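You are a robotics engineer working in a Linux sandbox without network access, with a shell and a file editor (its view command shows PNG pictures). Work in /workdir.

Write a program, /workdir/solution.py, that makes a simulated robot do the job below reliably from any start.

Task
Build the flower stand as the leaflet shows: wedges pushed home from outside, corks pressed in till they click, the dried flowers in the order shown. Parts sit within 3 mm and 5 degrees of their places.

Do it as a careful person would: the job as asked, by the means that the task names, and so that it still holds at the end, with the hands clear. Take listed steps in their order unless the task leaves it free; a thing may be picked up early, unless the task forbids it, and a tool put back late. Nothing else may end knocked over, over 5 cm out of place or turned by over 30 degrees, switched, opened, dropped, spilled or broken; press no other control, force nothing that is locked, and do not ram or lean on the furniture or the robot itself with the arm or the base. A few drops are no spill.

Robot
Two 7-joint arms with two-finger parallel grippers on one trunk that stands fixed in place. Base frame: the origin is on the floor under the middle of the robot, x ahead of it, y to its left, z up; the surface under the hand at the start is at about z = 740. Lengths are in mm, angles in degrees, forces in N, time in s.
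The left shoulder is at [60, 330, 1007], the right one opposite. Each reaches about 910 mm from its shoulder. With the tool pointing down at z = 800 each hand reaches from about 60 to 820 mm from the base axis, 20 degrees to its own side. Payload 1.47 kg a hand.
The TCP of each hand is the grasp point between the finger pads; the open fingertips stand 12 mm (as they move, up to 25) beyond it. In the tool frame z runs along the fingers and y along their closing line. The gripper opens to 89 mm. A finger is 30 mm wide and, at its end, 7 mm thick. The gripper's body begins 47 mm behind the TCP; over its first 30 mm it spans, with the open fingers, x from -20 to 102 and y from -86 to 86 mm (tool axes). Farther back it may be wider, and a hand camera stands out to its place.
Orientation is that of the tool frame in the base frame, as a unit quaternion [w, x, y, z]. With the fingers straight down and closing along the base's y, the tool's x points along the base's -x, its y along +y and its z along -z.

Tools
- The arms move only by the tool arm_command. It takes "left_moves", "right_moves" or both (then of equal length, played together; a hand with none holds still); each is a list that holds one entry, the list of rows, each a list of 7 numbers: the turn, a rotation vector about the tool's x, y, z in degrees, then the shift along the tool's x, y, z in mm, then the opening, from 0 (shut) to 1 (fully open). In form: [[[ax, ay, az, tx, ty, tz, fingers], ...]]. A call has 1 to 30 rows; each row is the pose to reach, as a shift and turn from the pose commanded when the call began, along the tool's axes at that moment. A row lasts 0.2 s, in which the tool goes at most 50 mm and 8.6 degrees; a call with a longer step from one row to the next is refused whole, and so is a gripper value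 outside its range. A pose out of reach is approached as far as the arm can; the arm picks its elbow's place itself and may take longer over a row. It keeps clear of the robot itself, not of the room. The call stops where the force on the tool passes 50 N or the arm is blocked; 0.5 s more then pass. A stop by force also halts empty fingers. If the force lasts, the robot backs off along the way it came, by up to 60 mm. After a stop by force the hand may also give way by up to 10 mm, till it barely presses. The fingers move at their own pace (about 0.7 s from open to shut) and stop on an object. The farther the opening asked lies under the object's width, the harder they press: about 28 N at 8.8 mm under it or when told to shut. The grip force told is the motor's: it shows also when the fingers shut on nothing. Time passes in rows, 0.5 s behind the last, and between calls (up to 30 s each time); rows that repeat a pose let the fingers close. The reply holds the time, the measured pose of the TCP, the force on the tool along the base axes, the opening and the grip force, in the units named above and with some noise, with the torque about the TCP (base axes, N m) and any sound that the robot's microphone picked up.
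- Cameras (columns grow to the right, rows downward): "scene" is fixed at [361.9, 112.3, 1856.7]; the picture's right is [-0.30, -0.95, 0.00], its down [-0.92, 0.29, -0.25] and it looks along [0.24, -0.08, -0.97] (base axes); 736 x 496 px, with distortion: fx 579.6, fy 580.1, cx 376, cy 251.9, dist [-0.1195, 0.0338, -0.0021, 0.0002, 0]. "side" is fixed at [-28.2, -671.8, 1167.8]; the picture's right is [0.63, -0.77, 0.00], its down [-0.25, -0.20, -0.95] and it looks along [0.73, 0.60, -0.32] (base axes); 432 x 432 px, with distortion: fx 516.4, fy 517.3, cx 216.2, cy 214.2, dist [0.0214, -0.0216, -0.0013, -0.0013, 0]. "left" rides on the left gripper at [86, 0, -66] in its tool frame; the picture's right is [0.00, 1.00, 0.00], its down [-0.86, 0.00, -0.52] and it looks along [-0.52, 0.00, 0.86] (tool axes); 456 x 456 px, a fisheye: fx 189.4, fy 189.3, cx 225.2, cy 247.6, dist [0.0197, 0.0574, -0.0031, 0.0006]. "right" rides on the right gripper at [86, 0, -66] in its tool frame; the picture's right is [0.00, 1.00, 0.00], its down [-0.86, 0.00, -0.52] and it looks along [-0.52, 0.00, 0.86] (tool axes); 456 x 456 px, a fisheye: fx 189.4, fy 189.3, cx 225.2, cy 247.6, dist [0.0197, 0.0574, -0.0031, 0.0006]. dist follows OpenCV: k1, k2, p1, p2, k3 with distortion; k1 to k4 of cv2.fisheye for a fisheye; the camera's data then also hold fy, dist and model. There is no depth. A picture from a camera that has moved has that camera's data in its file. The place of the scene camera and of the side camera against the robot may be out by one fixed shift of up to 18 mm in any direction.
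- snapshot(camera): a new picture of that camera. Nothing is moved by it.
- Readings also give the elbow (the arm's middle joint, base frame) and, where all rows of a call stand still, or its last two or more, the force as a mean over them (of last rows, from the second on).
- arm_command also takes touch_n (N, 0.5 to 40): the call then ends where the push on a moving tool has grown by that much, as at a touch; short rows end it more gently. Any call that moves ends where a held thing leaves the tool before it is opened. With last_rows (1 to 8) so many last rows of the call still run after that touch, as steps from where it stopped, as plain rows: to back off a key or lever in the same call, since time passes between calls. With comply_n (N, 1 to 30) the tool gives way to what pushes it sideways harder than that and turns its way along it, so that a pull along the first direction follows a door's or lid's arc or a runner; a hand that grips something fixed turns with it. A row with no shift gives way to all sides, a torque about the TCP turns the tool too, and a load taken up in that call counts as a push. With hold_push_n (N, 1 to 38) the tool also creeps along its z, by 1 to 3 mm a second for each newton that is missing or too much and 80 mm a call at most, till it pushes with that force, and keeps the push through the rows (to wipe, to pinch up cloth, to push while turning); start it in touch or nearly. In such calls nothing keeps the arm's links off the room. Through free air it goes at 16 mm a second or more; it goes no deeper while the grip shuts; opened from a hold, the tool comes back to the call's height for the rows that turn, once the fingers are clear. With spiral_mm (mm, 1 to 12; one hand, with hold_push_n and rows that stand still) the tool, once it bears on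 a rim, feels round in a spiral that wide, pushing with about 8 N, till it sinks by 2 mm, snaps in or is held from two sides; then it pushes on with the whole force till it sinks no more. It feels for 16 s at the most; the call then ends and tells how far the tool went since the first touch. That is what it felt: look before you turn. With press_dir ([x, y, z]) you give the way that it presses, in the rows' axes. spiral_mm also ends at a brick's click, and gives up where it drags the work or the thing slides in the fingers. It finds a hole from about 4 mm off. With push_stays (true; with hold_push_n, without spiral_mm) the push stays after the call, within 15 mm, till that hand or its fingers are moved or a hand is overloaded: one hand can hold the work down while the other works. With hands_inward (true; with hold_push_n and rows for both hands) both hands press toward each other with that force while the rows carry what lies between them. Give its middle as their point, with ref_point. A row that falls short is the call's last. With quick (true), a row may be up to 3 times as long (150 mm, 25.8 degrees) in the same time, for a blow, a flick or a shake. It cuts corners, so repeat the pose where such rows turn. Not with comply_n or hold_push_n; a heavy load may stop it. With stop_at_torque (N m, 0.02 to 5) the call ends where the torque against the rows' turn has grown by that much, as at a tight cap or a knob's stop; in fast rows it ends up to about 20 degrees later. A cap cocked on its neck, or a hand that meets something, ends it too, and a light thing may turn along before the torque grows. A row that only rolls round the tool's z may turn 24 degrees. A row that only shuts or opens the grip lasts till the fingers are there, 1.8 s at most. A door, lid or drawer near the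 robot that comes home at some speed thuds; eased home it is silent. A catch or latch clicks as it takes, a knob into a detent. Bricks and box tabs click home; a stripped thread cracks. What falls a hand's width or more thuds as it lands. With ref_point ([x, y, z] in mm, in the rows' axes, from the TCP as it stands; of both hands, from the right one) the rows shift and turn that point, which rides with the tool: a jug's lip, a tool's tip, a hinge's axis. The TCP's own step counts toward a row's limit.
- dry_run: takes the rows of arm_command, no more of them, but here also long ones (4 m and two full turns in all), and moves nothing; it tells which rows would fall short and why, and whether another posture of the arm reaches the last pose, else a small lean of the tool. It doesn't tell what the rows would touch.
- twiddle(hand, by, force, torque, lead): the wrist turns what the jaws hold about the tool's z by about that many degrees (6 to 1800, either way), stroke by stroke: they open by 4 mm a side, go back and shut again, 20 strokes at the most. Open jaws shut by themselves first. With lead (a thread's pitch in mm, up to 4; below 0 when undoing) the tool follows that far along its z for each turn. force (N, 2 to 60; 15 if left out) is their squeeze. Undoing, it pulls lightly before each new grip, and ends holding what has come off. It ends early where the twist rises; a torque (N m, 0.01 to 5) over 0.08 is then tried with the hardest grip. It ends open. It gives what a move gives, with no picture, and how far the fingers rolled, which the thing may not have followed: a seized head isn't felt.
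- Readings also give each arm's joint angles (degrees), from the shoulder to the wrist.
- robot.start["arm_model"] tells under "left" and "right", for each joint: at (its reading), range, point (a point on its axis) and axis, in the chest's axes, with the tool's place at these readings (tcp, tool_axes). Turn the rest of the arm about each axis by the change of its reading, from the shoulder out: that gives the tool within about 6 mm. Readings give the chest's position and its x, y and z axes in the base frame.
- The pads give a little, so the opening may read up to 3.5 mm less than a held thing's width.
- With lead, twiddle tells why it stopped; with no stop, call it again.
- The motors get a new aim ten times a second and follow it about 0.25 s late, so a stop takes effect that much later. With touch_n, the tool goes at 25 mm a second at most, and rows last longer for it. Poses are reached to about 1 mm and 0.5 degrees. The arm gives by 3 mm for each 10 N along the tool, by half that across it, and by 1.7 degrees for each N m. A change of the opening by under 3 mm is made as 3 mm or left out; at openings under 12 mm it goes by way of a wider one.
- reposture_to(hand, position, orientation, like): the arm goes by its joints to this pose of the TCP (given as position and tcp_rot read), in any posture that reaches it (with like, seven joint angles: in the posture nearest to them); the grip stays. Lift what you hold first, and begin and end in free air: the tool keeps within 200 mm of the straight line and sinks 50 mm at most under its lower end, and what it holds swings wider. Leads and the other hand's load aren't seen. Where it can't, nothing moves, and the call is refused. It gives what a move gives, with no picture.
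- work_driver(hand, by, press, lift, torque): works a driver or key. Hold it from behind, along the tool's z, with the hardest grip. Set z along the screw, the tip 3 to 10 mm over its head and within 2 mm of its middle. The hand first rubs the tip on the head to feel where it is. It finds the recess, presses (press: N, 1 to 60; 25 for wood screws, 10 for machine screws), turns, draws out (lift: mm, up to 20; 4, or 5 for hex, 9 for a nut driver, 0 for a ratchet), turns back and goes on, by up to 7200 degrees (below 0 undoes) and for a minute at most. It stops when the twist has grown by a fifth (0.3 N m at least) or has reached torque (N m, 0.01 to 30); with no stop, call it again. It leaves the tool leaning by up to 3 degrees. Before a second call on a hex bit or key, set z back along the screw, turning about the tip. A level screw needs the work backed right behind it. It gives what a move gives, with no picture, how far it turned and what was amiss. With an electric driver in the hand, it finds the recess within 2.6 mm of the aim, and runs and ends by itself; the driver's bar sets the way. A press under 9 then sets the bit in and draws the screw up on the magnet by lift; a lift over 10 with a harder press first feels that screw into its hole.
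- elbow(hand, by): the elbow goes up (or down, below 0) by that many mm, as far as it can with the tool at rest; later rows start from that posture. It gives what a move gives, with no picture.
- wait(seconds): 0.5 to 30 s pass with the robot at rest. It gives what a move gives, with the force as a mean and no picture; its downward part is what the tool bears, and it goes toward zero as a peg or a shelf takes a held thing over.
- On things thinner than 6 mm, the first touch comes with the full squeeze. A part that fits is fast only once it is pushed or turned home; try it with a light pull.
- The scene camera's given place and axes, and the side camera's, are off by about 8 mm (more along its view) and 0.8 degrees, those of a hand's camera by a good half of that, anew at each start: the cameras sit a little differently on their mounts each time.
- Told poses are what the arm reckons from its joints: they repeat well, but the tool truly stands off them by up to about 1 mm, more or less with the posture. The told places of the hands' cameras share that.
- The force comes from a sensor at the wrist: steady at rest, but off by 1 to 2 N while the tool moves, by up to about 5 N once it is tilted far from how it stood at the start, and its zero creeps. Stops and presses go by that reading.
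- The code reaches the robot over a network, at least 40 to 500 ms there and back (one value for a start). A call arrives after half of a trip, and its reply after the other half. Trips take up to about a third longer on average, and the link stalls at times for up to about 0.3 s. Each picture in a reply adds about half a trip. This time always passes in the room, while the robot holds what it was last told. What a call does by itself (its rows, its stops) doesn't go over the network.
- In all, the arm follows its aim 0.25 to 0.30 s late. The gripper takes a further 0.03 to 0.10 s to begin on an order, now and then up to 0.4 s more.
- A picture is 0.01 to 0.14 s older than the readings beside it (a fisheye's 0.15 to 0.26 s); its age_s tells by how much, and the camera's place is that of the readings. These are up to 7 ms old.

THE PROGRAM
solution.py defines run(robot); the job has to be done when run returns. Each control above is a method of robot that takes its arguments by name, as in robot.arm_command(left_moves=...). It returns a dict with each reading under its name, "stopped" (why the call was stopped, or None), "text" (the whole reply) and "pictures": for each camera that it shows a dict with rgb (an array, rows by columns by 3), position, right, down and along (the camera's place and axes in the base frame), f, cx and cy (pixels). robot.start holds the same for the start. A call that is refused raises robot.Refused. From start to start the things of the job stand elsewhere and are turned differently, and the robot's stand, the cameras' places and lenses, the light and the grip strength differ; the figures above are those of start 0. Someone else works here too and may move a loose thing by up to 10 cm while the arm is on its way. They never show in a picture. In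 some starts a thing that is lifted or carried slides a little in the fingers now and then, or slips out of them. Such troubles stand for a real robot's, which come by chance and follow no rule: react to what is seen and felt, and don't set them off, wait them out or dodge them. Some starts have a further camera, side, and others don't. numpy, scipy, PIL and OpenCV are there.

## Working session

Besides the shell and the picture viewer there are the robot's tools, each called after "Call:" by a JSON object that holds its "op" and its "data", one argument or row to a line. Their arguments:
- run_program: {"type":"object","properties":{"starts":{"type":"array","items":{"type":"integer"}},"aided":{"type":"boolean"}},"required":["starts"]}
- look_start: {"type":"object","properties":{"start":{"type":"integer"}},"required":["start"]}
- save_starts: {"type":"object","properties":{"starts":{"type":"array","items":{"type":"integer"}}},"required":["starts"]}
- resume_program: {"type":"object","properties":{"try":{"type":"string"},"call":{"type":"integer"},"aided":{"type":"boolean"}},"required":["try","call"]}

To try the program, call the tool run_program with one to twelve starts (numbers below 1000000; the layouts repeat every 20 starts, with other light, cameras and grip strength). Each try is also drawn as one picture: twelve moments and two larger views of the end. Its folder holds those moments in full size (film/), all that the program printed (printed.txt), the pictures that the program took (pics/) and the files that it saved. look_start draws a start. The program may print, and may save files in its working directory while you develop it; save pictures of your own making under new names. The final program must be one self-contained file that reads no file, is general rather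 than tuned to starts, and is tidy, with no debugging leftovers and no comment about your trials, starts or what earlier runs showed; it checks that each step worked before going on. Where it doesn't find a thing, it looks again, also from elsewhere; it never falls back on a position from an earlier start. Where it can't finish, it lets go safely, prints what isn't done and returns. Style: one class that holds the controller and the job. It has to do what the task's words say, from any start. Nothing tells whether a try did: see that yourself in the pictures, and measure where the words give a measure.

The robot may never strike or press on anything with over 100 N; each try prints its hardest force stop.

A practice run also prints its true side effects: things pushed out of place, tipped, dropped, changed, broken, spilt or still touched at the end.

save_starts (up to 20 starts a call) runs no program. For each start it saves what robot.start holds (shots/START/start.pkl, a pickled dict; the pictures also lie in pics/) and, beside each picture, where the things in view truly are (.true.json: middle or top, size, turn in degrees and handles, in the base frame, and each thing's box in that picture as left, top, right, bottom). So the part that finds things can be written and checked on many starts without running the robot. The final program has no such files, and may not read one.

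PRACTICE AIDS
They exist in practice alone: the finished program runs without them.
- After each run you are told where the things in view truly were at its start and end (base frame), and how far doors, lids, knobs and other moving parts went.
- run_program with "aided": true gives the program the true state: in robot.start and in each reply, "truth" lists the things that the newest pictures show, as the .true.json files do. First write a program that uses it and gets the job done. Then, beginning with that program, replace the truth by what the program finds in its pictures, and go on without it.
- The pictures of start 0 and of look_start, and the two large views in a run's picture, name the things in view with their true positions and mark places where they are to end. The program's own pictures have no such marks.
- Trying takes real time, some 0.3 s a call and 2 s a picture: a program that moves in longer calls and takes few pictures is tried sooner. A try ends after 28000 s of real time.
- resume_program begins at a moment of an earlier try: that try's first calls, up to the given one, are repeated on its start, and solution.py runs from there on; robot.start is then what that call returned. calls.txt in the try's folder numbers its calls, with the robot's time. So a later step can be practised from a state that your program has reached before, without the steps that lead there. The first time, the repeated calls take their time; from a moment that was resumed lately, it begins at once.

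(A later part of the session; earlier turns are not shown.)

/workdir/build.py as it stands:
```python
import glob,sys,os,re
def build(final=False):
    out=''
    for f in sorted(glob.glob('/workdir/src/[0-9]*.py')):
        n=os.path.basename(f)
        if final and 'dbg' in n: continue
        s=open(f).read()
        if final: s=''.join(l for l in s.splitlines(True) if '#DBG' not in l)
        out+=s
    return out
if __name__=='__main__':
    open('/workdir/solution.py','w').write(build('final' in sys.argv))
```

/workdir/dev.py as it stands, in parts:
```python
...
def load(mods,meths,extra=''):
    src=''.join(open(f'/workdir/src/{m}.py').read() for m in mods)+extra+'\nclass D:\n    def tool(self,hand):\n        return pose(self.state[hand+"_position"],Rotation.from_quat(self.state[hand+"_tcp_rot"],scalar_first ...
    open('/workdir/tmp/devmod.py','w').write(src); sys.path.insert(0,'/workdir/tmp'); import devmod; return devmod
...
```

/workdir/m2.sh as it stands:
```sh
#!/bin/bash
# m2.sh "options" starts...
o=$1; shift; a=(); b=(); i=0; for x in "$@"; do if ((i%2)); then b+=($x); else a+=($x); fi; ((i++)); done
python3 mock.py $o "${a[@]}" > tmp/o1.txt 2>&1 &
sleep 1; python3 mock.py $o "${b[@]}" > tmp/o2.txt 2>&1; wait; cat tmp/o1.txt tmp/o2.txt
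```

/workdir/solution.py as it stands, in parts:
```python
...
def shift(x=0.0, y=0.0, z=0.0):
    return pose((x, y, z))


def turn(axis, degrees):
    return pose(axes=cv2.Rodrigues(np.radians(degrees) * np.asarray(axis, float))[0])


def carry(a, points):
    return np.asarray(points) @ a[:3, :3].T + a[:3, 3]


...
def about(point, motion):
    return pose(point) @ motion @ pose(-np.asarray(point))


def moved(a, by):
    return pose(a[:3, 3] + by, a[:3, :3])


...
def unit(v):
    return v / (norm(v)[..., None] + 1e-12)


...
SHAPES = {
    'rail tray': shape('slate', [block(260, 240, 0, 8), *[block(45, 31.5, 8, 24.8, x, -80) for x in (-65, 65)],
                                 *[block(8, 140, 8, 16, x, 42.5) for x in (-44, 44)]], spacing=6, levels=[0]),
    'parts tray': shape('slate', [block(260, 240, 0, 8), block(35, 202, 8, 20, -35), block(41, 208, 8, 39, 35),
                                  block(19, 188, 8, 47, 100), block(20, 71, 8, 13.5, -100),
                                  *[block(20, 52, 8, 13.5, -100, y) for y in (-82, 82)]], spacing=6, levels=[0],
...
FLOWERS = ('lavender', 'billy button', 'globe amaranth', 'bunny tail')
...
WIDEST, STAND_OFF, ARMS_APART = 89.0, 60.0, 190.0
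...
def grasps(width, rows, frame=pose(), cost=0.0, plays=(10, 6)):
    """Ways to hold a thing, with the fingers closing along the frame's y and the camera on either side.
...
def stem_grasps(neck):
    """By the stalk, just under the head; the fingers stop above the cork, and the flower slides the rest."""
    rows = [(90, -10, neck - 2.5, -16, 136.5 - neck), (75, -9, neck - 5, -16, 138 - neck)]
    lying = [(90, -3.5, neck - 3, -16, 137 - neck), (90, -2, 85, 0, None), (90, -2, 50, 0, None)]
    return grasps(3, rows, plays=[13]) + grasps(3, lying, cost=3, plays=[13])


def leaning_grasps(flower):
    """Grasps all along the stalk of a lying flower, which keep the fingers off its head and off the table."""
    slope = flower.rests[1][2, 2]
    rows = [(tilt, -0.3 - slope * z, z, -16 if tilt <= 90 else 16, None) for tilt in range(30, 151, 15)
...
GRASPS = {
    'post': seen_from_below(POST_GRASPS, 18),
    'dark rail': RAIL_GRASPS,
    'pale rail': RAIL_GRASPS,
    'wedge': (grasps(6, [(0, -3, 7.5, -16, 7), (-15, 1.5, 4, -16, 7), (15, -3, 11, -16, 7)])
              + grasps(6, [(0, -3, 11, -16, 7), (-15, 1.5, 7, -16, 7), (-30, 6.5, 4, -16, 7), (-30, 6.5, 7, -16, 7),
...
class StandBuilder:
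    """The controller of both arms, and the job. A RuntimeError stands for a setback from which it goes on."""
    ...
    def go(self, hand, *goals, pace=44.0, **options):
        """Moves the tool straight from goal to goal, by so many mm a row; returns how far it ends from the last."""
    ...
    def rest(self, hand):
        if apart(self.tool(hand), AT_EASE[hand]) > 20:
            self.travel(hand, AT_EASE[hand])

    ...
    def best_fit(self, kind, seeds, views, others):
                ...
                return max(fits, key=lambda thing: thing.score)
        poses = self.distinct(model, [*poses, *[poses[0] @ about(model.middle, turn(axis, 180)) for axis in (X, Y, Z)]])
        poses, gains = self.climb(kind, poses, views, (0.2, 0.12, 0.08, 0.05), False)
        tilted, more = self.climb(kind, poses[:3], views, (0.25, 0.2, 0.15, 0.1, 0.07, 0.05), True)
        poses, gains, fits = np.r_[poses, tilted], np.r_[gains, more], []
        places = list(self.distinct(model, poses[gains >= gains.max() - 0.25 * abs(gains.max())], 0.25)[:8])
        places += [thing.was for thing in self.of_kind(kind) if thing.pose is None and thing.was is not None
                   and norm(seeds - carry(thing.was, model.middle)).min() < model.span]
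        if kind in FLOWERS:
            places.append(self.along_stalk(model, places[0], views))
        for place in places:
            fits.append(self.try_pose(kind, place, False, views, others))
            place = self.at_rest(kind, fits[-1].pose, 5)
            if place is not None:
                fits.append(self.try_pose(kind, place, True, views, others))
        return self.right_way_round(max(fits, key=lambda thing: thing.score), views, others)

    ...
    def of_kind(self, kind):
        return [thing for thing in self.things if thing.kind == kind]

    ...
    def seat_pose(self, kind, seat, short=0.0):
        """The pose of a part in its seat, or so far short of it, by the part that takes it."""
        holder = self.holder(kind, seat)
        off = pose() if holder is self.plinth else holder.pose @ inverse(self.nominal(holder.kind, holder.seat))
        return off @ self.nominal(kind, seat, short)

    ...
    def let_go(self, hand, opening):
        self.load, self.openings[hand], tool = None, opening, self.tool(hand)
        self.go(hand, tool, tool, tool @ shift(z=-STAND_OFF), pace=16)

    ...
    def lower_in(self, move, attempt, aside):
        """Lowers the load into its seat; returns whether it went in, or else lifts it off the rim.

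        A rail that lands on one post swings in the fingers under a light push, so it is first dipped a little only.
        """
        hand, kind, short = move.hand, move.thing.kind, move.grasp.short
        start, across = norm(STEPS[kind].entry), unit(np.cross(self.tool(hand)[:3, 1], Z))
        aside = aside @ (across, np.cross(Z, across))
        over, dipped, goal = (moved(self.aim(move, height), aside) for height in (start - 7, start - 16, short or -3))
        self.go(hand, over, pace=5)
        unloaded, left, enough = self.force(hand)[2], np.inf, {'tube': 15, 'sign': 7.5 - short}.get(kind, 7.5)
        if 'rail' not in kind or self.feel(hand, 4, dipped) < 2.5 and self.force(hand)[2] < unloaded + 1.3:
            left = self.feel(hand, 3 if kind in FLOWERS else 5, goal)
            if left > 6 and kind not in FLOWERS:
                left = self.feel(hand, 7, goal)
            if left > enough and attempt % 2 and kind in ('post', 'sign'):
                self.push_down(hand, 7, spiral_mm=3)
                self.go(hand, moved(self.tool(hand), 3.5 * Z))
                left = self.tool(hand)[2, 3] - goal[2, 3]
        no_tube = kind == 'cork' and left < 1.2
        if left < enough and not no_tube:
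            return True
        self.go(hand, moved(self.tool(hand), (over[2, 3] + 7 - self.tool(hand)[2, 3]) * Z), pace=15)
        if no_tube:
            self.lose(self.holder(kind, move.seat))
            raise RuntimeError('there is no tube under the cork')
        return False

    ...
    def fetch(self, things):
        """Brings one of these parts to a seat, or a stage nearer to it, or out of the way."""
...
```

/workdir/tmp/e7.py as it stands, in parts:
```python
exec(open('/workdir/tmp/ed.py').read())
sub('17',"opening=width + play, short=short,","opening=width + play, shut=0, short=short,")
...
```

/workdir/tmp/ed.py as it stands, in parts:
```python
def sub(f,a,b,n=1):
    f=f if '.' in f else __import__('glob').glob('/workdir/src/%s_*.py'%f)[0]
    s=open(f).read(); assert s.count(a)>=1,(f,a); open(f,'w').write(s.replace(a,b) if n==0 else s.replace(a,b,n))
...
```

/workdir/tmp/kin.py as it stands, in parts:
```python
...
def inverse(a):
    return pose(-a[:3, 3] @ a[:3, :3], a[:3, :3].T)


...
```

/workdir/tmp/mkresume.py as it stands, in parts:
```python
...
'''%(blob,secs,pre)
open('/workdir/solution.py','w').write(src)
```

```bash
cd /workdir; sed -n 790,830p runs/020_start178/log.txt | cut -c1-190; sed -n 402,406p runs/020_start178/calls.txt; grep -n "^def about" -A4 src/00_head.py; grep -n "^def turn\b" -A4 src/00_head.py;  grep -n "^def turn(" -A4 src/00_head.py
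```

```text
 906.6 sight 0.54 0.52 0.32 0.28  moved 1.0 plin 0.52/37 pale 0.58/79 dark 0.31/55 post 0.35/22 post 0.40/25 lave 0.48/47 tube 0.29/20 tube 0.21/20 tube 0.27/17 tube 0.13/6 cork 0.66/45 cork
 906.6   sight plinth (550.5 19.2 750.9) y-50 t0L ERR[-1.5 0.2 -0.1 y0 t0] | wedge (495.2 112.7 840.2) y130 t0 ERR[-0.8 -1.3 0.2 y0 t0]
 906.6 check lave 0.49/0.78
 906.6 PLAN billy button left seat 0 cost 7.9 grasp 2  [ 702. -184.  879.] 
 908.4    #405 r rows1 [441.6  88.6 882.8] lean 90 J [  77   34   -6  120 -100   82  155] F [-0.5, 0.5, 0.3] T [0.01, 0.05, -0.02] w 18.7  
 910.2    #406 r repost [ 515.7 -258.4  983.5] lean 70 J [ 42   7  -4 125 -67  84 105] F [0.0, 0.5, 0.7] T [0.05, 0.04, 0.01] w 18.7  
 912.0    #407 r repost [ 376.5 -449.5 1027.8] lean 38 J [  4 -19  -1 131 -35  87  55] F [-0.1, 0.3, 0.2] T [-0.02, -0.02, 0.01] w 18.7  
 913.9    #408 r repost [ 260.1 -459.9 1079.7] lean 0 J [-33 -47   0 136   0  91   2] F [-0.1, 0.6, 0.1] T [-0.09, 0.0, 0.01] w 18.7  
 915.1    #409 l rows1 [ 262.5  460.  1081.9] lean 0 J [ -5 -49 -16 135 -12  93  18] F [-0.3, 0.4, -0.5] T [-0.07, -0.03, 0.0] w 16.1  
 916.7    #410 l repost [ 490.8  468.2 1075.8] lean 28 J [ 20 -14 -22 118 -34  72  56] F [-0.4, 0.5, -0.2] T [-0.07, -0.04, -0.05] w 16.1  
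 918.4    #411 l repost [ 693.5  240.5 1034.5] lean 58 J [ 47  19 -30 101 -58  52  95] F [-0.4, 0.5, -0.4] T [0.0, -0.06, -0.09] w 16.1  
 920.8    #412 l repost [ 626.  -179.5  871. ] lean 74 J [ 77  56 -39  83 -84  28 136] F [-0.4, 0.1, -0.4] T [-0.02, -0.07, -0.03] w 16.1  
 920.8    #413 look left
 920.8   keep 75 confirm
 920.8 confirm billy button edges 0.68 fill 0.73 moved 0.6
 920.8   confirm billy button (700.8 -184.7 819.4) y177 t2 ERR[-0.2 0.3 0.4 y0 t-0]
 924.9    #414 l rows12 touch_n=3 [ 681.9 -183.9  853.4] lean 74 J [ 68  65 -36  68 -80  27 130] F [-0.3, 0.3, -0.6] T [-0.02, -0.09, -0.06] w 16.1  
 925.9    #415 l rows1 [ 681.9 -183.7  852.1] lean 74 J [ 68  65 -36  68 -80  27 130] F [-0.3, 0.6, -0.4] T [0.0, -0.08, -0.06] w 2.9  
 927.1    #416 l rows3 [ 682.  -183.9  857.6] lean 74 J [ 68  64 -36  68 -79  27 129] F [-0.5, 0.5, -0.7] T [-0.03, -0.11, -0.09] w 2.4  
 927.1 lifted [-0.1  0.4 -0.3] [-0.01 -0.04 -0.06] twist -0.03
 928.8    #417 l rows5 [ 682.1 -184.2  897.7] lean 74 J [ 68  60 -36  70 -78  27 125] F [-0.8, 0.3, -0.9] T [-0.02, -0.15, -0.05] w 2.4  
 933.1    #418 l rows18 [539.1  31.5 981.3] lean 75 J [ 81  40 -34  90 -50  86 122] F [-0.4, 0.4, -0.7] T [0.06, -0.07, -0.09] w 2.4  
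 933.1    #419 look left
 933.1   keep 76 sight
 933.1 sight skipped 51
 933.1 beside [ inf  8.1  inf 29.9 14.  14.2] [123, 141, 27, 36, 429, 362]
 935.3    #420 l rows3 [588.2  -3.5 980.5] lean 75 J [ 74  52 -33  71 -46  88 115] F [-0.4, 0.7, -0.5] T [0.02, -0.06, -0.11] w 2.4  
 935.3    #421 look left
 935.3   keep 77 sight
 935.3 sight 0.45 0.42 0.17 0.12  moved 1.3 plin 0.00/0 pale 0.50/24 dark 0.00/0 post 0.24/17 post 0.00/0 lave 0.53/47 tube 0.00/0 tube 0.00/0 tube 0.00/0 tube 0.02/3 cork 0.00/0 cork 0.00/0
 935.3   sight plinth (551.2 18.2 751.0) y-50 t0L ERR[-0.8 -0.8 -0.0 y-0 t0] | billy button (599.5 12.7 948.2) y-125 t0 ERR[-0.5 -0.3 0.2 y0 t0]
 937.1    #422 l rows3 [538.7  32.3 980.9] lean 75 J [ 81  40 -34  90 -50  86 122] F [-0.3, 0.4, -0.6] T [0.04, -0.06, -0.08] w 2.4  
 938.4    #423 l rows3 [540.4  30.2 974.3] lean 75 J [ 81  41 -34  89 -50  86 122] F [-0.4, 0.6, -0.6] T [0.04, -0.06, -0.11] w 2.4  
 942.6    #424 l rows18 touch_n=3 [539.6  30.2 888. ] lean 75 J [ 78  49 -31  90 -47  81 129] F [-0.2, 0.5, -0.5] T [0.03, -0.05, -0.07] w 2.4  
 942.6 lowered billy button left 0.4 [0. 0. 0.]
 945.0    #425 l rows7 [506.6 -17.4 903.8] lean 75 J [ 81  51 -30  82 -44  89 127] F [-0.3, 0.4, -0.7] T [0.05, -0.07, -0.08] w 28.1  
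 945.0    #426 look left
 945.0   keep 78 sight
 945.0 sight 0.56 0.55 0.29 0.31  moved 0.5 plin 0.51/20 pale 0.61/124 dark 0.50/40 post 0.38/56 post 0.54/74 lave 0.40/48 bill 0.14/41 tube 0.17/13 tube 0.13/13 tube 0.22/7 tube 0.11/13 cor
 945.0   sight plinth (551.7 18.4 751.0) y-50 t0L ERR[-0.3 -0.6 0.0 y0 t0] | wedge (496.1 112.1 840.4) y130 t0 ERR[0.1 -1.9 0.4 y0 t0]
 945.0 check bill 0.34/0.60
402 900.1 s arm_command
403 904.4 s arm_command
404 906.6 s arm_command
405 906.7 s snapshot
406 908.4 s arm_command
49:def about(point, motion):
50-    return pose(point) @ motion @ pose(-np.asarray(point))
51-
52-
53-def moved(a, by):
30:def turn(axis, degrees):
31-    return pose(axes=cv2.Rodrigues(np.radians(degrees) * np.asarray(axis, float))[0])
32-
33-
34-def carry(a, points):
30:def turn(axis, degrees):
31-    return pose(axes=cv2.Rodrigues(np.radians(degrees) * np.asarray(axis, float))[0])
32-
33-
34-def carry(a, points):
```

```bash
cd /workdir; cat > tmp/exp_stem.py <<'E'
import os, random as rnd
rnd.seed(os.urandom(8))
VARIANTS = __VARIANTS__
rnd.shuffle(VARIANTS)
plain_let_go = b.let_go
for f, (lean, beta, back, rise) in zip(FLOWERS[1:], VARIANTS * 3):
    neck, u = SHAPES[f].neck, (90 - lean) / 15
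    GRASPS[f][:] = grasps(3, [(lean, -10 + u, neck - 2.5 - 2.5 * u + rise, -16, 136.5 + 1.5 * u - neck - rise)], plays=[13])
    t = b.of_kind(f)[0]
    def let_go(hand, opening):
        if t.seat is not None:
            tool = b.tool(hand); fw = unit(tool[:3, 2] * (1, 1, 0))
            foot = (tool @ inverse(HELD[0]))[:3, 3]
            if beta or back:
                b.go(hand, moved(about(foot, turn(np.cross(fw, Z), beta)) @ tool, -back * fw), pace=2)
            FW[:] = [fw]
        plain_let_go(hand, opening)
    HELD, FW = [None], []
    plain_lower = StandBuilder.lower_in
    def lower_in(move, attempt, aside):
        HELD[0] = b.load.grasp.pose
        return plain_lower(b, move, attempt, aside)
    b.let_go, b.lower_in = let_go, lower_in
    for _ in range(3):
        try:
            if t.seat is None:
                b.fetch([t])
        except RuntimeError as e:
            print('setback', e)
            if t.pose is None: break
    if t.seat is not None:
        tr = [x for x in b.truth if x['name'] == f + ' stem']
        ax = b.seat_pose(f, 0); hc = neck + 12
        d = carry(t.pose, hc * Z) - carry(ax, hc * Z)
        print('RESULT', f, (lean, beta, back, rise), 'tilt', tr and tr[0]['tilt'], 'head fwd %.1f side %.1f' % (d @ FW[0], d @ np.cross(Z, FW[0])))
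print('t', b.state['time'])
E
cat > tmp/mkexp.py <<'E'
import sys,subprocess
run,s,n,var=sys.argv[1:5]
code=open('/workdir/tmp/exp_stem.py').read().replace('__VARIANTS__',var)
subprocess.run([sys.executable,'/workdir/tmp/mkresume.py',run,s,n,'900','PRE'],check=True)
src=open('/workdir/solution.py').read()
i=src.index("    exec('PRE')")
src=src[:i]+"    globals()['b'] = b\n    exec(%r, globals())\n"%code
open('/workdir/solution.py','w').write(src)
compile(src,'s','exec')
E
python3 tmp/mkexp.py 20 178 74 "[(84,0,0,0)]"; tail -c 600 solution.py
```

```text
wer_in\n    for _ in range(3):\n        try:\n            if t.seat is None:\n                b.fetch([t])\n        except RuntimeError as e:\n            print('setback', e)\n            if t.pose is None: break\n    if t.seat is not None:\n        tr = [x for x in b.truth if x['name'] == f + ' stem']\n        ax = b.seat_pose(f, 0); hc = neck + 12\n        d = carry(t.pose, hc * Z) - carry(ax, hc * Z)\n        print('RESULT', f, (lean, beta, back, rise), 'tilt', tr and tr[0]['tilt'], 'head fwd %.1f side %.1f' % (d @ FW[0], d @ np.cross(Z, FW[0])))\nprint('t', b.state['time'])\n", globals())
```

Call:
{"op": "resume_program", "data": {
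  "try": "020_start178",
  "call": 405,
  "aided": true
}}

```text
start 178: the program ran to its end; ended at 1013 s after 53 calls; force stops 0; side effects: none; picture: runs/023_start178/film.png
truly, at the start (base frame, mm): stand plinth middle [712.0, 25.0, 751.0], turned 115.0 degrees; slate sign middle [500.0, -270.0, 763.0], turned -90.0 degrees; stepped post middle [462.0, 223.0, 802.0], turned 81.0 degrees; stepped post middle [811.0, 228.0, 758.0], turned -86.0 degrees; dark rail middle [578.0, 395.0, 761.0], turned -1.0 degrees; pale rail middle [576.0, 310.0, 761.0], turned -1.0 degrees; wedge middle [494.0, -132.0, 754.0], turned -79.0 degrees; wedge middle [454.0, -325.0, 754.0], turned 21.0 degrees; glass tube middle [598.0, -198.0, 794.0], turned -127.0 degrees; glass tube middle [522.0, -190.0, 794.0], turned -64.0 degrees; glass tube middle [635.0, -298.0, 794.0], turned -90.0 degrees; glass tube middle [497.0, -453.0, 753.0], turned 0.0 degrees; lavender stem middle [701.0, -297.0, 830.0], turned -90.0 degrees; billy button stem middle [701.0, -185.0, 819.0], turned -90.0 degrees; globe amaranth stem middle [701.0, -353.0, 820.0], turned -90.0 degrees; bunny tail stem middle [701.0, -241.0, 826.0], turned -90.0 degrees
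truly, at the end (base frame, mm): stand plinth middle [552.0, 19.0, 751.0], turned -50.0 degrees; slate sign middle [500.0, -270.0, 763.0], turned -90.0 degrees; stepped post middle [633.0, -49.0, 800.0], turned 130.0 degrees; stepped post middle [499.0, 110.0, 800.0], turned 130.0 degrees; dark rail middle [566.0, 31.0, 787.0], turned -50.0 degrees; pale rail middle [566.0, 31.0, 825.0], turned -50.0 degrees; wedge middle [636.0, -53.0, 840.0], turned -50.0 degrees; wedge middle [497.0, 114.0, 840.0], turned 130.0 degrees; glass tube middle [579.0, 14.0, 808.0], turned -102.0 degrees; glass tube middle [552.0, 47.0, 808.0], turned -37.0 degrees; glass tube middle [523.0, 82.0, 808.0], turned -6.0 degrees; glass tube middle [609.0, -20.0, 808.0], turned 130.0 degrees; lavender stem middle [523.0, 80.0, 848.0], turned -56.0 degrees; billy button stem middle [551.0, 48.0, 838.0], turned -48.0 degrees; globe amaranth stem middle [579.0, 13.0, 838.0], turned -73.0 degrees; bunny tail stem middle [608.0, -20.0, 844.0], turned -73.0 degrees
RESULT billy button (84, 0, 0, 0) tilt 1 head fwd 4.0 side 2.3
RESULT globe amaranth (84, 0, 0, 0) tilt 3 head fwd 3.5 side 3.7
RESULT bunny tail (84, 0, 0, 0) tilt 3 head fwd -1.2 side 3.4
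t 1013.2
```

```bash
cd /workdir; python3 tmp/mkexp.py 20 178 74 "[(84,0,0,0),(75,2,0,0),(75,0,0,2)]"
```

```text
(no output)
```

Call:
{"op": "resume_program", "data": {
  "try": "020_start178",
  "call": 405,
  "aided": true
}}

```text
start 178: the program ran to its end; ended at 1020 s after 52 calls; force stops 0; side effects: none; picture: runs/024_start178/film.png
truly, at the start (base frame, mm): stand plinth middle [712.0, 25.0, 751.0], turned 115.0 degrees; slate sign middle [500.0, -270.0, 763.0], turned -90.0 degrees; stepped post middle [462.0, 223.0, 802.0], turned 81.0 degrees; stepped post middle [811.0, 228.0, 758.0], turned -86.0 degrees; dark rail middle [578.0, 395.0, 761.0], turned -1.0 degrees; pale rail middle [576.0, 310.0, 761.0], turned -1.0 degrees; wedge middle [494.0, -132.0, 754.0], turned -79.0 degrees; wedge middle [454.0, -325.0, 754.0], turned 21.0 degrees; glass tube middle [598.0, -198.0, 794.0], turned -127.0 degrees; glass tube middle [522.0, -190.0, 794.0], turned -64.0 degrees; glass tube middle [635.0, -298.0, 794.0], turned -90.0 degrees; glass tube middle [497.0, -453.0, 753.0], turned 0.0 degrees; lavender stem middle [701.0, -297.0, 830.0], turned -90.0 degrees; billy button stem middle [701.0, -185.0, 819.0], turned -90.0 degrees; globe amaranth stem middle [701.0, -353.0, 820.0], turned -90.0 degrees; bunny tail stem middle [701.0, -241.0, 826.0], turned -90.0 degrees
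truly, at the end (base frame, mm): stand plinth middle [552.0, 19.0, 751.0], turned -50.0 degrees; slate sign middle [500.0, -270.0, 763.0], turned -90.0 degrees; stepped post middle [633.0, -49.0, 800.0], turned 130.0 degrees; stepped post middle [499.0, 110.0, 800.0], turned 130.0 degrees; dark rail middle [566.0, 31.0, 787.0], turned -50.0 degrees; pale rail middle [566.0, 31.0, 825.0], turned -50.0 degrees; wedge middle [636.0, -53.0, 840.0], turned -50.0 degrees; wedge middle [497.0, 114.0, 840.0], turned 130.0 degrees; glass tube middle [579.0, 14.0, 808.0], turned -102.0 degrees; glass tube middle [552.0, 47.0, 808.0], turned -37.0 degrees; glass tube middle [523.0, 82.0, 808.0], turned -6.0 degrees; glass tube middle [609.0, -20.0, 808.0], turned 131.0 degrees; lavender stem middle [523.0, 80.0, 848.0], turned -56.0 degrees; billy button stem middle [551.0, 47.0, 837.0], turned -53.0 degrees; globe amaranth stem middle [580.0, 13.0, 838.0], turned -93.0 degrees; bunny tail stem middle [609.0, -20.0, 844.0], turned -55.0 degrees
RESULT billy button (84, 0, 0, 0) tilt 4 head fwd 0.1 side 3.2
RESULT globe amaranth (75, 0, 0, 2) tilt 5 head fwd 2.7 side 3.6
RESULT bunny tail (75, 2, 0, 0) tilt 3 head fwd -3.4 side -2.0
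t 1019.9
```

```bash
cd /workdir; cat tmp/ed.py; grep -n "^def apart" -A4 src/00_head.py; cat > tmp/fix5.py <<'E'
exec(open('/workdir/tmp/ed.py').read())
sub('17','''    """By the stalk, just under the head; the fingers stop above the cork, and the flower slides the rest."""
    rows = [(90, -10, neck - 2.5, -16, 136.5 - neck), (75, -9, neck - 5, -16, 138 - neck)]
    lying = [(90, -3.5, neck - 3, -16, 137 - neck), (90, -2, 85, 0, None), (90, -2, 50, 0, None)]
    return grasps(3, rows, plays=[13]) + grasps(3, lying, cost=3, plays=[13])
''','''    """By the stalk, just under the head; the fingers stop above the cork, and the flower slides the rest.

    The more level the fingers are, the straighter it slides.
    """
    level = [(90, -10, neck - 2.5, -16, 136.5 - neck), (84, -9.6, neck - 3.5, -16, 137.1 - neck)]
    others = [(75, -9, neck - 5, -16, 138 - neck), (90, -3.5, neck - 3, -16, 137 - neck), (90, -2, 85, 0, None),
              (90, -2, 50, 0, None)]
    return grasps(3, level, cost=-1, plays=[13]) + grasps(3, others, cost=3, plays=[13])
''')
sub('60','''        A rail that lands on one post swings in the fingers under a light push, so it is first dipped a little only.
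        """''','''        A rail that lands on one post swings in the fingers under a light push, so it is first dipped a little only.
        A flower ends tilted toward the wrist, for its head slides down sloping fingers as they open.
        """''')
sub('60','''        self.go(hand, over, pace=5)
        unloaded,''','''        if kind in FLOWERS:
            foot = (goal @ inverse(self.load.grasp.pose))[:3, 3]
            goal = about(foot, turn(np.cross(goal[:3, 2], Z), -8 * goal[2, 2])) @ goal
        self.go(hand, over, pace=5)
        unloaded,''')
E
python3 tmp/fix5.py; diff -r src src_bak12; sed -i 's/if beta or back:/if False:/' tmp/exp_stem.py; python3 tmp/mkexp.py 20 178 74 "[(75,'b',0,0)]"; cp solution.py tmp/exp_sol.py; grep -n "solution.py\|build" mock.py | head
```

```text
def sub(f,a,b,n=1):
    f=f if '.' in f else __import__('glob').glob('/workdir/src/%s_*.py'%f)[0]
    s=open(f).read(); assert s.count(a)>=1,(f,a); open(f,'w').write(s.replace(a,b) if n==0 else s.replace(a,b,n))
def cut(f,a,b,new):
    f=f if '.' in f else __import__('glob').glob('/workdir/src/%s_*.py'%f)[0]
    s=open(f).read(); i=s.index(a); j=s.index(b,i) if b else len(s); open(f,'w').write(s[:i]+new+s[j:])
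69:def apart(a, b):
70-    return norm(a[:3, 3] - b[:3, 3])
71-
72-
73-def turn_between(a, b):
diff -r src/17_grasp.py src_bak12/17_grasp.py
25,32c25,28
<     """By the stalk, just under the head; the fingers stop above the cork, and the flower slides the rest.
< 
<     The more level the fingers are, the straighter it slides.
<     """
<     level = [(90, -10, neck - 2.5, -16, 136.5 - neck), (84, -9.6, neck - 3.5, -16, 137.1 - neck)]
<     others = [(75, -9, neck - 5, -16, 138 - neck), (90, -3.5, neck - 3, -16, 137 - neck), (90, -2, 85, 0, None),
<               (90, -2, 50, 0, None)]
<     return grasps(3, level, cost=-1, plays=[13]) + grasps(3, others, cost=3, plays=[13])
---
>     """By the stalk, just under the head; the fingers stop above the cork, and the flower slides the rest."""
>     rows = [(90, -10, neck - 2.5, -16, 136.5 - neck), (75, -9, neck - 5, -16, 138 - neck)]
>     lying = [(90, -3.5, neck - 3, -16, 137 - neck), (90, -2, 85, 0, None), (90, -2, 50, 0, None)]
>     return grasps(3, rows, plays=[13]) + grasps(3, lying, cost=3, plays=[13])
diff -r src/60_job.py src_bak12/60_job.py
109d108
<         A flower ends tilted toward the wrist, for its head slides down sloping fingers as they open.
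115,117d113
<         if kind in FLOWERS:
<             foot = (goal @ inverse(self.load.grasp.pose))[:3, 3]
<             goal = about(foot, turn(np.cross(goal[:3, 2], Z), -8 * goal[2, 2])) @ goal
5:import numpy as np,cv2,build
8:S=types.ModuleType('S'); src=build.build(); fn=f'/workdir/tmp/sol{os.getpid()}.py'; open('/workdir/tmp/sol.py','w').write(src); exec(compile(src,'/workdir/tmp/sol.py','exec'),S.__dict__)
291:        try: b.build()
```

```bash
cd /workdir; sed -n 275,310p mock.py | cut -c1-260; (nohup ./m2.sh fast 0 1 2 3 4 5 6 7 8 9 10 11 12 13 14 15 16 17 18 19 > tmp/mockall.txt 2>&1 &) ; sleep 3; cmp solution.py tmp/exp_sol.py
```

```text
        for t in s.stand(): t.edges=1
        for t in s.stand()[1:]: t.pose=s.twin(t).pose if t.kind=='wedge' else s.nominal(t.kind,t.seat)
        if s.load: s.take(s.load.thing); s.load.grasp.pose=inverse(s.load.thing.pose)@s.tool(s.load.hand)
        return True
    def keep(s,*a,**k): s.truth=[]
    def is_missing(s,t,v,c): return s.fill(t,v)<0
    def report(s,*a): pass
    def next_step(s):
        if s.setbacks>(12 if s.robot.trouble else 5): s.setbacks=np.inf; raise RuntimeError('mock limit')
        return StandBuilder.next_step(s)
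if __name__=='__main__':
    fast='fast' in sys.argv; trouble='trouble' in sys.argv
    for n in [int(a) for a in sys.argv[1:] if a.isdigit()]:
        d=f'/workdir/tmp/mock{n}'; os.makedirs(d,exist_ok=True); os.chdir(d); t0=time.time()
        m=Mock(n,fast,trouble); m.b=b=(Fast if fast else StandBuilder)(m)
        if 'signdrop' in sys.argv: t=m.things[-1]; t.pose=pose((600,0,760))@turn(Z,m.rng.uniform(0,360))@turn(X,90); m.drop(t)
        try: b.build()
        except Exception: print(traceback.format_exc()[-900:])
        L=open('log.txt').read().splitlines()
        print(f'== {n}: sim {m.t:.0f}s cpu {m.used:.0f} real {time.time()-t0:.0f} calls {b.calls} missing',[t.kind for t in m.things if t.kind in STEPS and (t.seat is None or t.kind in('wedge','cork') and not t.home)],'out',[round(float((inverse(m.plinth.pose@
        print('   ',' | '.join(m.warn[:14])); print('   ',' | '.join(l.replace('SETBACK ','').strip() for l in L if 'SETBACK' in l)[:600],flush=True)
```

Call:
{"op": "resume_program", "data": {
  "try": "020_start178",
  "call": 405,
  "aided": true
}}

```text
start 178: the program ran to its end; ended at 1019 s after 51 calls; force stops 0; side effects: none; picture: runs/025_start178/film.png
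truly, at the start (base frame, mm): stand plinth middle [712.0, 25.0, 751.0], turned 115.0 degrees; slate sign middle [500.0, -270.0, 763.0], turned -90.0 degrees; stepped post middle [462.0, 223.0, 802.0], turned 81.0 degrees; stepped post middle [811.0, 228.0, 758.0], turned -86.0 degrees; dark rail middle [578.0, 395.0, 761.0], turned -1.0 degrees; pale rail middle [576.0, 310.0, 761.0], turned -1.0 degrees; wedge middle [494.0, -132.0, 754.0], turned -79.0 degrees; wedge middle [454.0, -325.0, 754.0], turned 21.0 degrees; glass tube middle [598.0, -198.0, 794.0], turned -127.0 degrees; glass tube middle [522.0, -190.0, 794.0], turned -64.0 degrees; glass tube middle [635.0, -298.0, 794.0], turned -90.0 degrees; glass tube middle [497.0, -453.0, 753.0], turned 0.0 degrees; lavender stem middle [701.0, -297.0, 830.0], turned -90.0 degrees; billy button stem middle [701.0, -185.0, 819.0], turned -90.0 degrees; globe amaranth stem middle [701.0, -353.0, 820.0], turned -90.0 degrees; bunny tail stem middle [701.0, -241.0, 826.0], turned -90.0 degrees
truly, at the end (base frame, mm): stand plinth middle [552.0, 19.0, 751.0], turned -50.0 degrees; slate sign middle [500.0, -270.0, 763.0], turned -90.0 degrees; stepped post middle [633.0, -49.0, 800.0], turned 130.0 degrees; stepped post middle [499.0, 110.0, 800.0], turned 130.0 degrees; dark rail middle [566.0, 30.0, 787.0], turned -50.0 degrees; pale rail middle [565.0, 30.0, 825.0], turned -50.0 degrees; wedge middle [636.0, -54.0, 840.0], turned -50.0 degrees; wedge middle [496.0, 113.0, 840.0], turned 130.0 degrees; glass tube middle [579.0, 14.0, 808.0], turned -103.0 degrees; glass tube middle [552.0, 48.0, 808.0], turned -36.0 degrees; glass tube middle [522.0, 81.0, 808.0], turned -6.0 degrees; glass tube middle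 [609.0, -20.0, 808.0], turned 130.0 degrees; lavender stem middle [522.0, 80.0, 848.0], turned -56.0 degrees; billy button stem middle [552.0, 48.0, 837.0], turned -46.0 degrees; globe amaranth stem middle [579.0, 14.0, 838.0], turned -80.0 degrees; bunny tail stem middle [609.0, -21.0, 844.0], turned -50.0 degrees
RESULT billy button (75, 'b', 0, 0) tilt 2 head fwd 6.3 side 0.9
RESULT globe amaranth (75, 'b', 0, 0) tilt 5 head fwd -1.8 side -2.0
RESULT bunny tail (75, 'b', 0, 0) tilt 2 head fwd -0.5 side 0.1
t 1018.3
```

```bash
cd /workdir; cat tmp/o1.txt tmp/o2.txt | cut -c1-300
```

```text
The flower stand is built.
== 0: sim 1044s cpu 85 real 110 calls 442 missing [] out [0.2, 0.0] parks 1
    
    
The flower stand is built.
== 2: sim 827s cpu 59 real 77 calls 376 missing [] out [0.3, 0.3] parks 0
    
    
The flower stand is built.
== 4: sim 893s cpu 43 real 57 calls 402 missing [] out [0.2, -0.3] parks 1
    
    
The flower stand is built.
== 6: sim 1139s cpu 67 real 80 calls 494 missing [] out [0.1, -0.0] parks 4
    390 OPEN HIT gripper/table | 470 HIT gripper/table [446. -60. 765.] | 470 OPEN HIT gripper/table
    
The flower stand is built.
== 8: sim 1028s cpu 52 real 66 calls 453 missing [] out [-0.3, 0.1] parks 2
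    
    
The flower stand is built.
== 10: sim 904s cpu 40 real 53 calls 407 missing [] out [-0.0, 0.2] parks 1
    
    
The flower stand is built.
== 12: sim 1353s cpu 94 real 114 calls 560 missing [] out [0.0, 0.2] parks 5
    530 OPEN HIT gripper/table
    
The flower stand is built.
== 1: sim 1069s cpu 75 real 103 calls 460 missing [] out [0.2, -0.4] parks 2
    
    
The flower stand is built.
== 3: sim 1121s cpu 82 real 103 calls 466 missing [] out [-0.1, -0.3] parks 2
    
    355.4 the fingers did not get the wedge
The flower stand is built.
== 5: sim 1462s cpu 117 real 135 calls 587 missing [] out [0.0, -0.2] parks 7
    272 OPEN HIT gripper/table | 272 HIT gripper/table [482. 393. 765.]
    
The flower stand is built.
== 7: sim 1167s cpu 67 real 82 calls 494 missing [] out [-0.1, 0.3] parks 3
    
    
The flower stand is built.
== 9: sim 1470s cpu 100 real 120 calls 585 missing [] out [-0.1, 0.2] parks 7
    1276 OPEN HIT gripper/table | 1276 HIT gripper/table [471. -16. 765.]
    
```

```bash
cd /workdir; sleep 200; cat tmp/o1.txt tmp/o2.txt | grep -v "^The flower\|^ *$" | cut -c1-200; for n in $(seq 0 19); do echo $n $(grep -E "PLAN (lav|bil|glo|bun)" tmp/mock$n/log.txt | sed -E 's/.*PLAN (....)[a-z ]* (left|right) seat ([A-Za-z0-9]+) cost ([0-9.inf-]+) grasp ([0-9]+).*/\1 \2 \3 \4 g\5 |/'); done
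```

```text
== 0: sim 1044s cpu 85 real 110 calls 442 missing [] out [0.2, 0.0] parks 1
== 2: sim 827s cpu 59 real 77 calls 376 missing [] out [0.3, 0.3] parks 0
== 4: sim 893s cpu 43 real 57 calls 402 missing [] out [0.2, -0.3] parks 1
== 6: sim 1139s cpu 67 real 80 calls 494 missing [] out [0.1, -0.0] parks 4
    390 OPEN HIT gripper/table | 470 HIT gripper/table [446. -60. 765.] | 470 OPEN HIT gripper/table
== 8: sim 1028s cpu 52 real 66 calls 453 missing [] out [-0.3, 0.1] parks 2
== 10: sim 904s cpu 40 real 53 calls 407 missing [] out [-0.0, 0.2] parks 1
== 12: sim 1353s cpu 94 real 114 calls 560 missing [] out [0.0, 0.2] parks 5
    530 OPEN HIT gripper/table
== 14: sim 948s cpu 52 real 70 calls 427 missing [] out [0.0, 0.1] parks 0
== 16: sim 1086s cpu 56 real 74 calls 463 missing [] out [-0.2, -0.1] parks 2
    256 HIT gripper/table [ 438. -154.  766.]
== 18: sim 970s cpu 37 real 49 calls 426 missing [] out [0.3, -0.2] parks 1
== 1: sim 1069s cpu 75 real 103 calls 460 missing [] out [0.2, -0.4] parks 2
== 3: sim 1121s cpu 82 real 103 calls 466 missing [] out [-0.1, -0.3] parks 2
    355.4 the fingers did not get the wedge
== 5: sim 1462s cpu 117 real 135 calls 587 missing [] out [0.0, -0.2] parks 7
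    272 OPEN HIT gripper/table | 272 HIT gripper/table [482. 393. 765.]
== 7: sim 1167s cpu 67 real 82 calls 494 missing [] out [-0.1, 0.3] parks 3
== 9: sim 1470s cpu 100 real 120 calls 585 missing [] out [-0.1, 0.2] parks 7
    1276 OPEN HIT gripper/table | 1276 HIT gripper/table [471. -16. 765.]
== 11: sim 1034s cpu 66 real 82 calls 455 missing [] out [-0.0, 0.2] parks 2
== 13: sim 1144s cpu 76 real 94 calls 477 missing [] out [-0.2, -0.0] parks 3
== 15: sim 1206s cpu 59 real 72 calls 526 missing [] out [0.0, 0.1] parks 5
    429 OPEN HIT gripper/table | 430 HIT gripper/table [429.  34. 765.] | 495 HIT gripper/table [445. -25. 764.]
== 17: sim 1005s cpu 37 real 47 calls 450 missing [] out [0.1, 0.0] parks 1
0 lave left 0 16.8 g4 | bill left 0 3.9 g2 | glob right 0 8.3 g2 | bunn right 0 3.8 g2 |
1 lave left 0 6.5 g2 | bill left 0 3.9 g2 | glob right 0 7.8 g2 | bunn right 0 3.6 g2 |
2 lave right 0 21.5 g6 | bill right 0 18.8 g4 | glob right 0 4.5 g2 | bunn right 0 3.8 g2 |
3 lave right 0 23.1 g6 | bill left 0 26.3 g4 | glob right 0 11.6 g4 | bunn right 0 3.7 g2 |
4 lave left 0 6.9 g2 | bill left 0 4.4 g2 | glob right 0 8.4 g2 | bunn right 0 3.8 g2 |
5 bunn left None 25.9 g2 | bill left None 24.4 g2 | lave right 0 6.6 g2 | bill left 0 7.2 g4 | glob right 0 7.4 g2 | bunn left 0 7.8 g7 |
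6 bunn right None 28.1 g12 | glob right None 25.8 g2 | lave right None 25.1 g2 | lave right 0 7.0 g7 | bill left 0 7.4 g2 | glob left 0 7.0 g6 | bunn left 0 7.0 g6 |
7 lave left 0 6.5 g2 | bill left 0 3.7 g2 | glob left 0 7.1 g4 | bunn left 0 3.6 g2 |
8 lave left 0 8.6 g2 | bill left 0 6.1 g2 | glob right 0 7.5 g2 | bunn right 0 3.9 g2 |
9 bunn left None 28.1 g12 | glob right None 29.0 g12 | lave right None 25.8 g12 | lave left 0 7.5 g7 | bill left 0 6.0 g2 | glob right None 26.8 g7 | glob left 0 8.2 g7 | bunn left 0 6.1 g7 |
10 lave right 0 16.6 g2 | bill left 0 7.4 g2 | glob right 0 8.6 g2 | bunn right 0 3.8 g2 |
11 lave left 0 8.1 g2 | bill left 0 3.6 g2 | glob right 0 7.7 g2 | bunn right 0 3.9 g2 |
12 lave right 0 16.4 g2 | bill right 0 29.6 g4 | glob right 0 8.4 g3 | bunn right 0 6.6 g2 |
13 lave right 0 18.7 g6 | bill right 0 9.2 g2 | glob right 0 4.4 g2 | bunn right 0 3.6 g2 |
14 lave left 0 6.6 g2 | bill left 0 3.9 g2 | glob right 0 8.1 g2 | bunn right 0 3.7 g2 |
15 lave left 0 6.1 g2 | bill left 0 4.8 g2 | glob right 0 9.1 g2 | bunn right 0 4.0 g2 |
16 lave right 0 17.2 g6 | bill left 0 6.5 g2 | glob right 0 6.5 g2 | bunn right 0 3.7 g2 |
17 lave right 0 12.0 g2 | bill left 0 7.1 g2 | glob right 0 8.0 g2 | bunn right 0 3.9 g2 |
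18 lave right 0 18.3 g6 | bill left 0 6.5 g2 | glob right 0 6.4 g2 | bunn right 0 3.7 g2 |
19
```

```bash
cd /workdir; python3 - <<'E'
exec(open('/workdir/tmp/ed.py').read())
sub('60','self.go(hand, tool, tool, tool @ shift(z=-STAND_OFF), pace=16)','self.go(hand, tool, tool, tool, tool @ shift(z=-STAND_OFF), pace=16)')
E
cat tmp/o2.txt | tail -4 | cut -c1-200; python3 build.py; python3 -c "compile(open('solution.py').read(),'s','exec')"; tail -22 solution.py; rm -rf src_bak13; cp -r src src_bak13
```

```text
The flower stand is built.
== 17: sim 1005s cpu 37 real 47 calls 450 missing [] out [0.1, 0.0] parks 1
    
    


LIMIT = 1900


def run(robot):
    import traceback, time
    builder = StandBuilder(robot)
    step = builder.next_step
    def limited():
        if builder.state['time'] > LIMIT or builder.setbacks > 10:
            builder.setbacks = np.inf
            raise RuntimeError('debug time limit')
        return step()
    builder.next_step = limited
    try:
        builder.build()
    except Exception:
        builder.log(traceback.format_exc())
        print('CRASH', traceback.format_exc()[-300:])
    builder.log('END cpu %.0f' % time.process_time())
    print('t', builder.state['time'], 'setbacks', open('log.txt').read().count('SETBACK'))
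```

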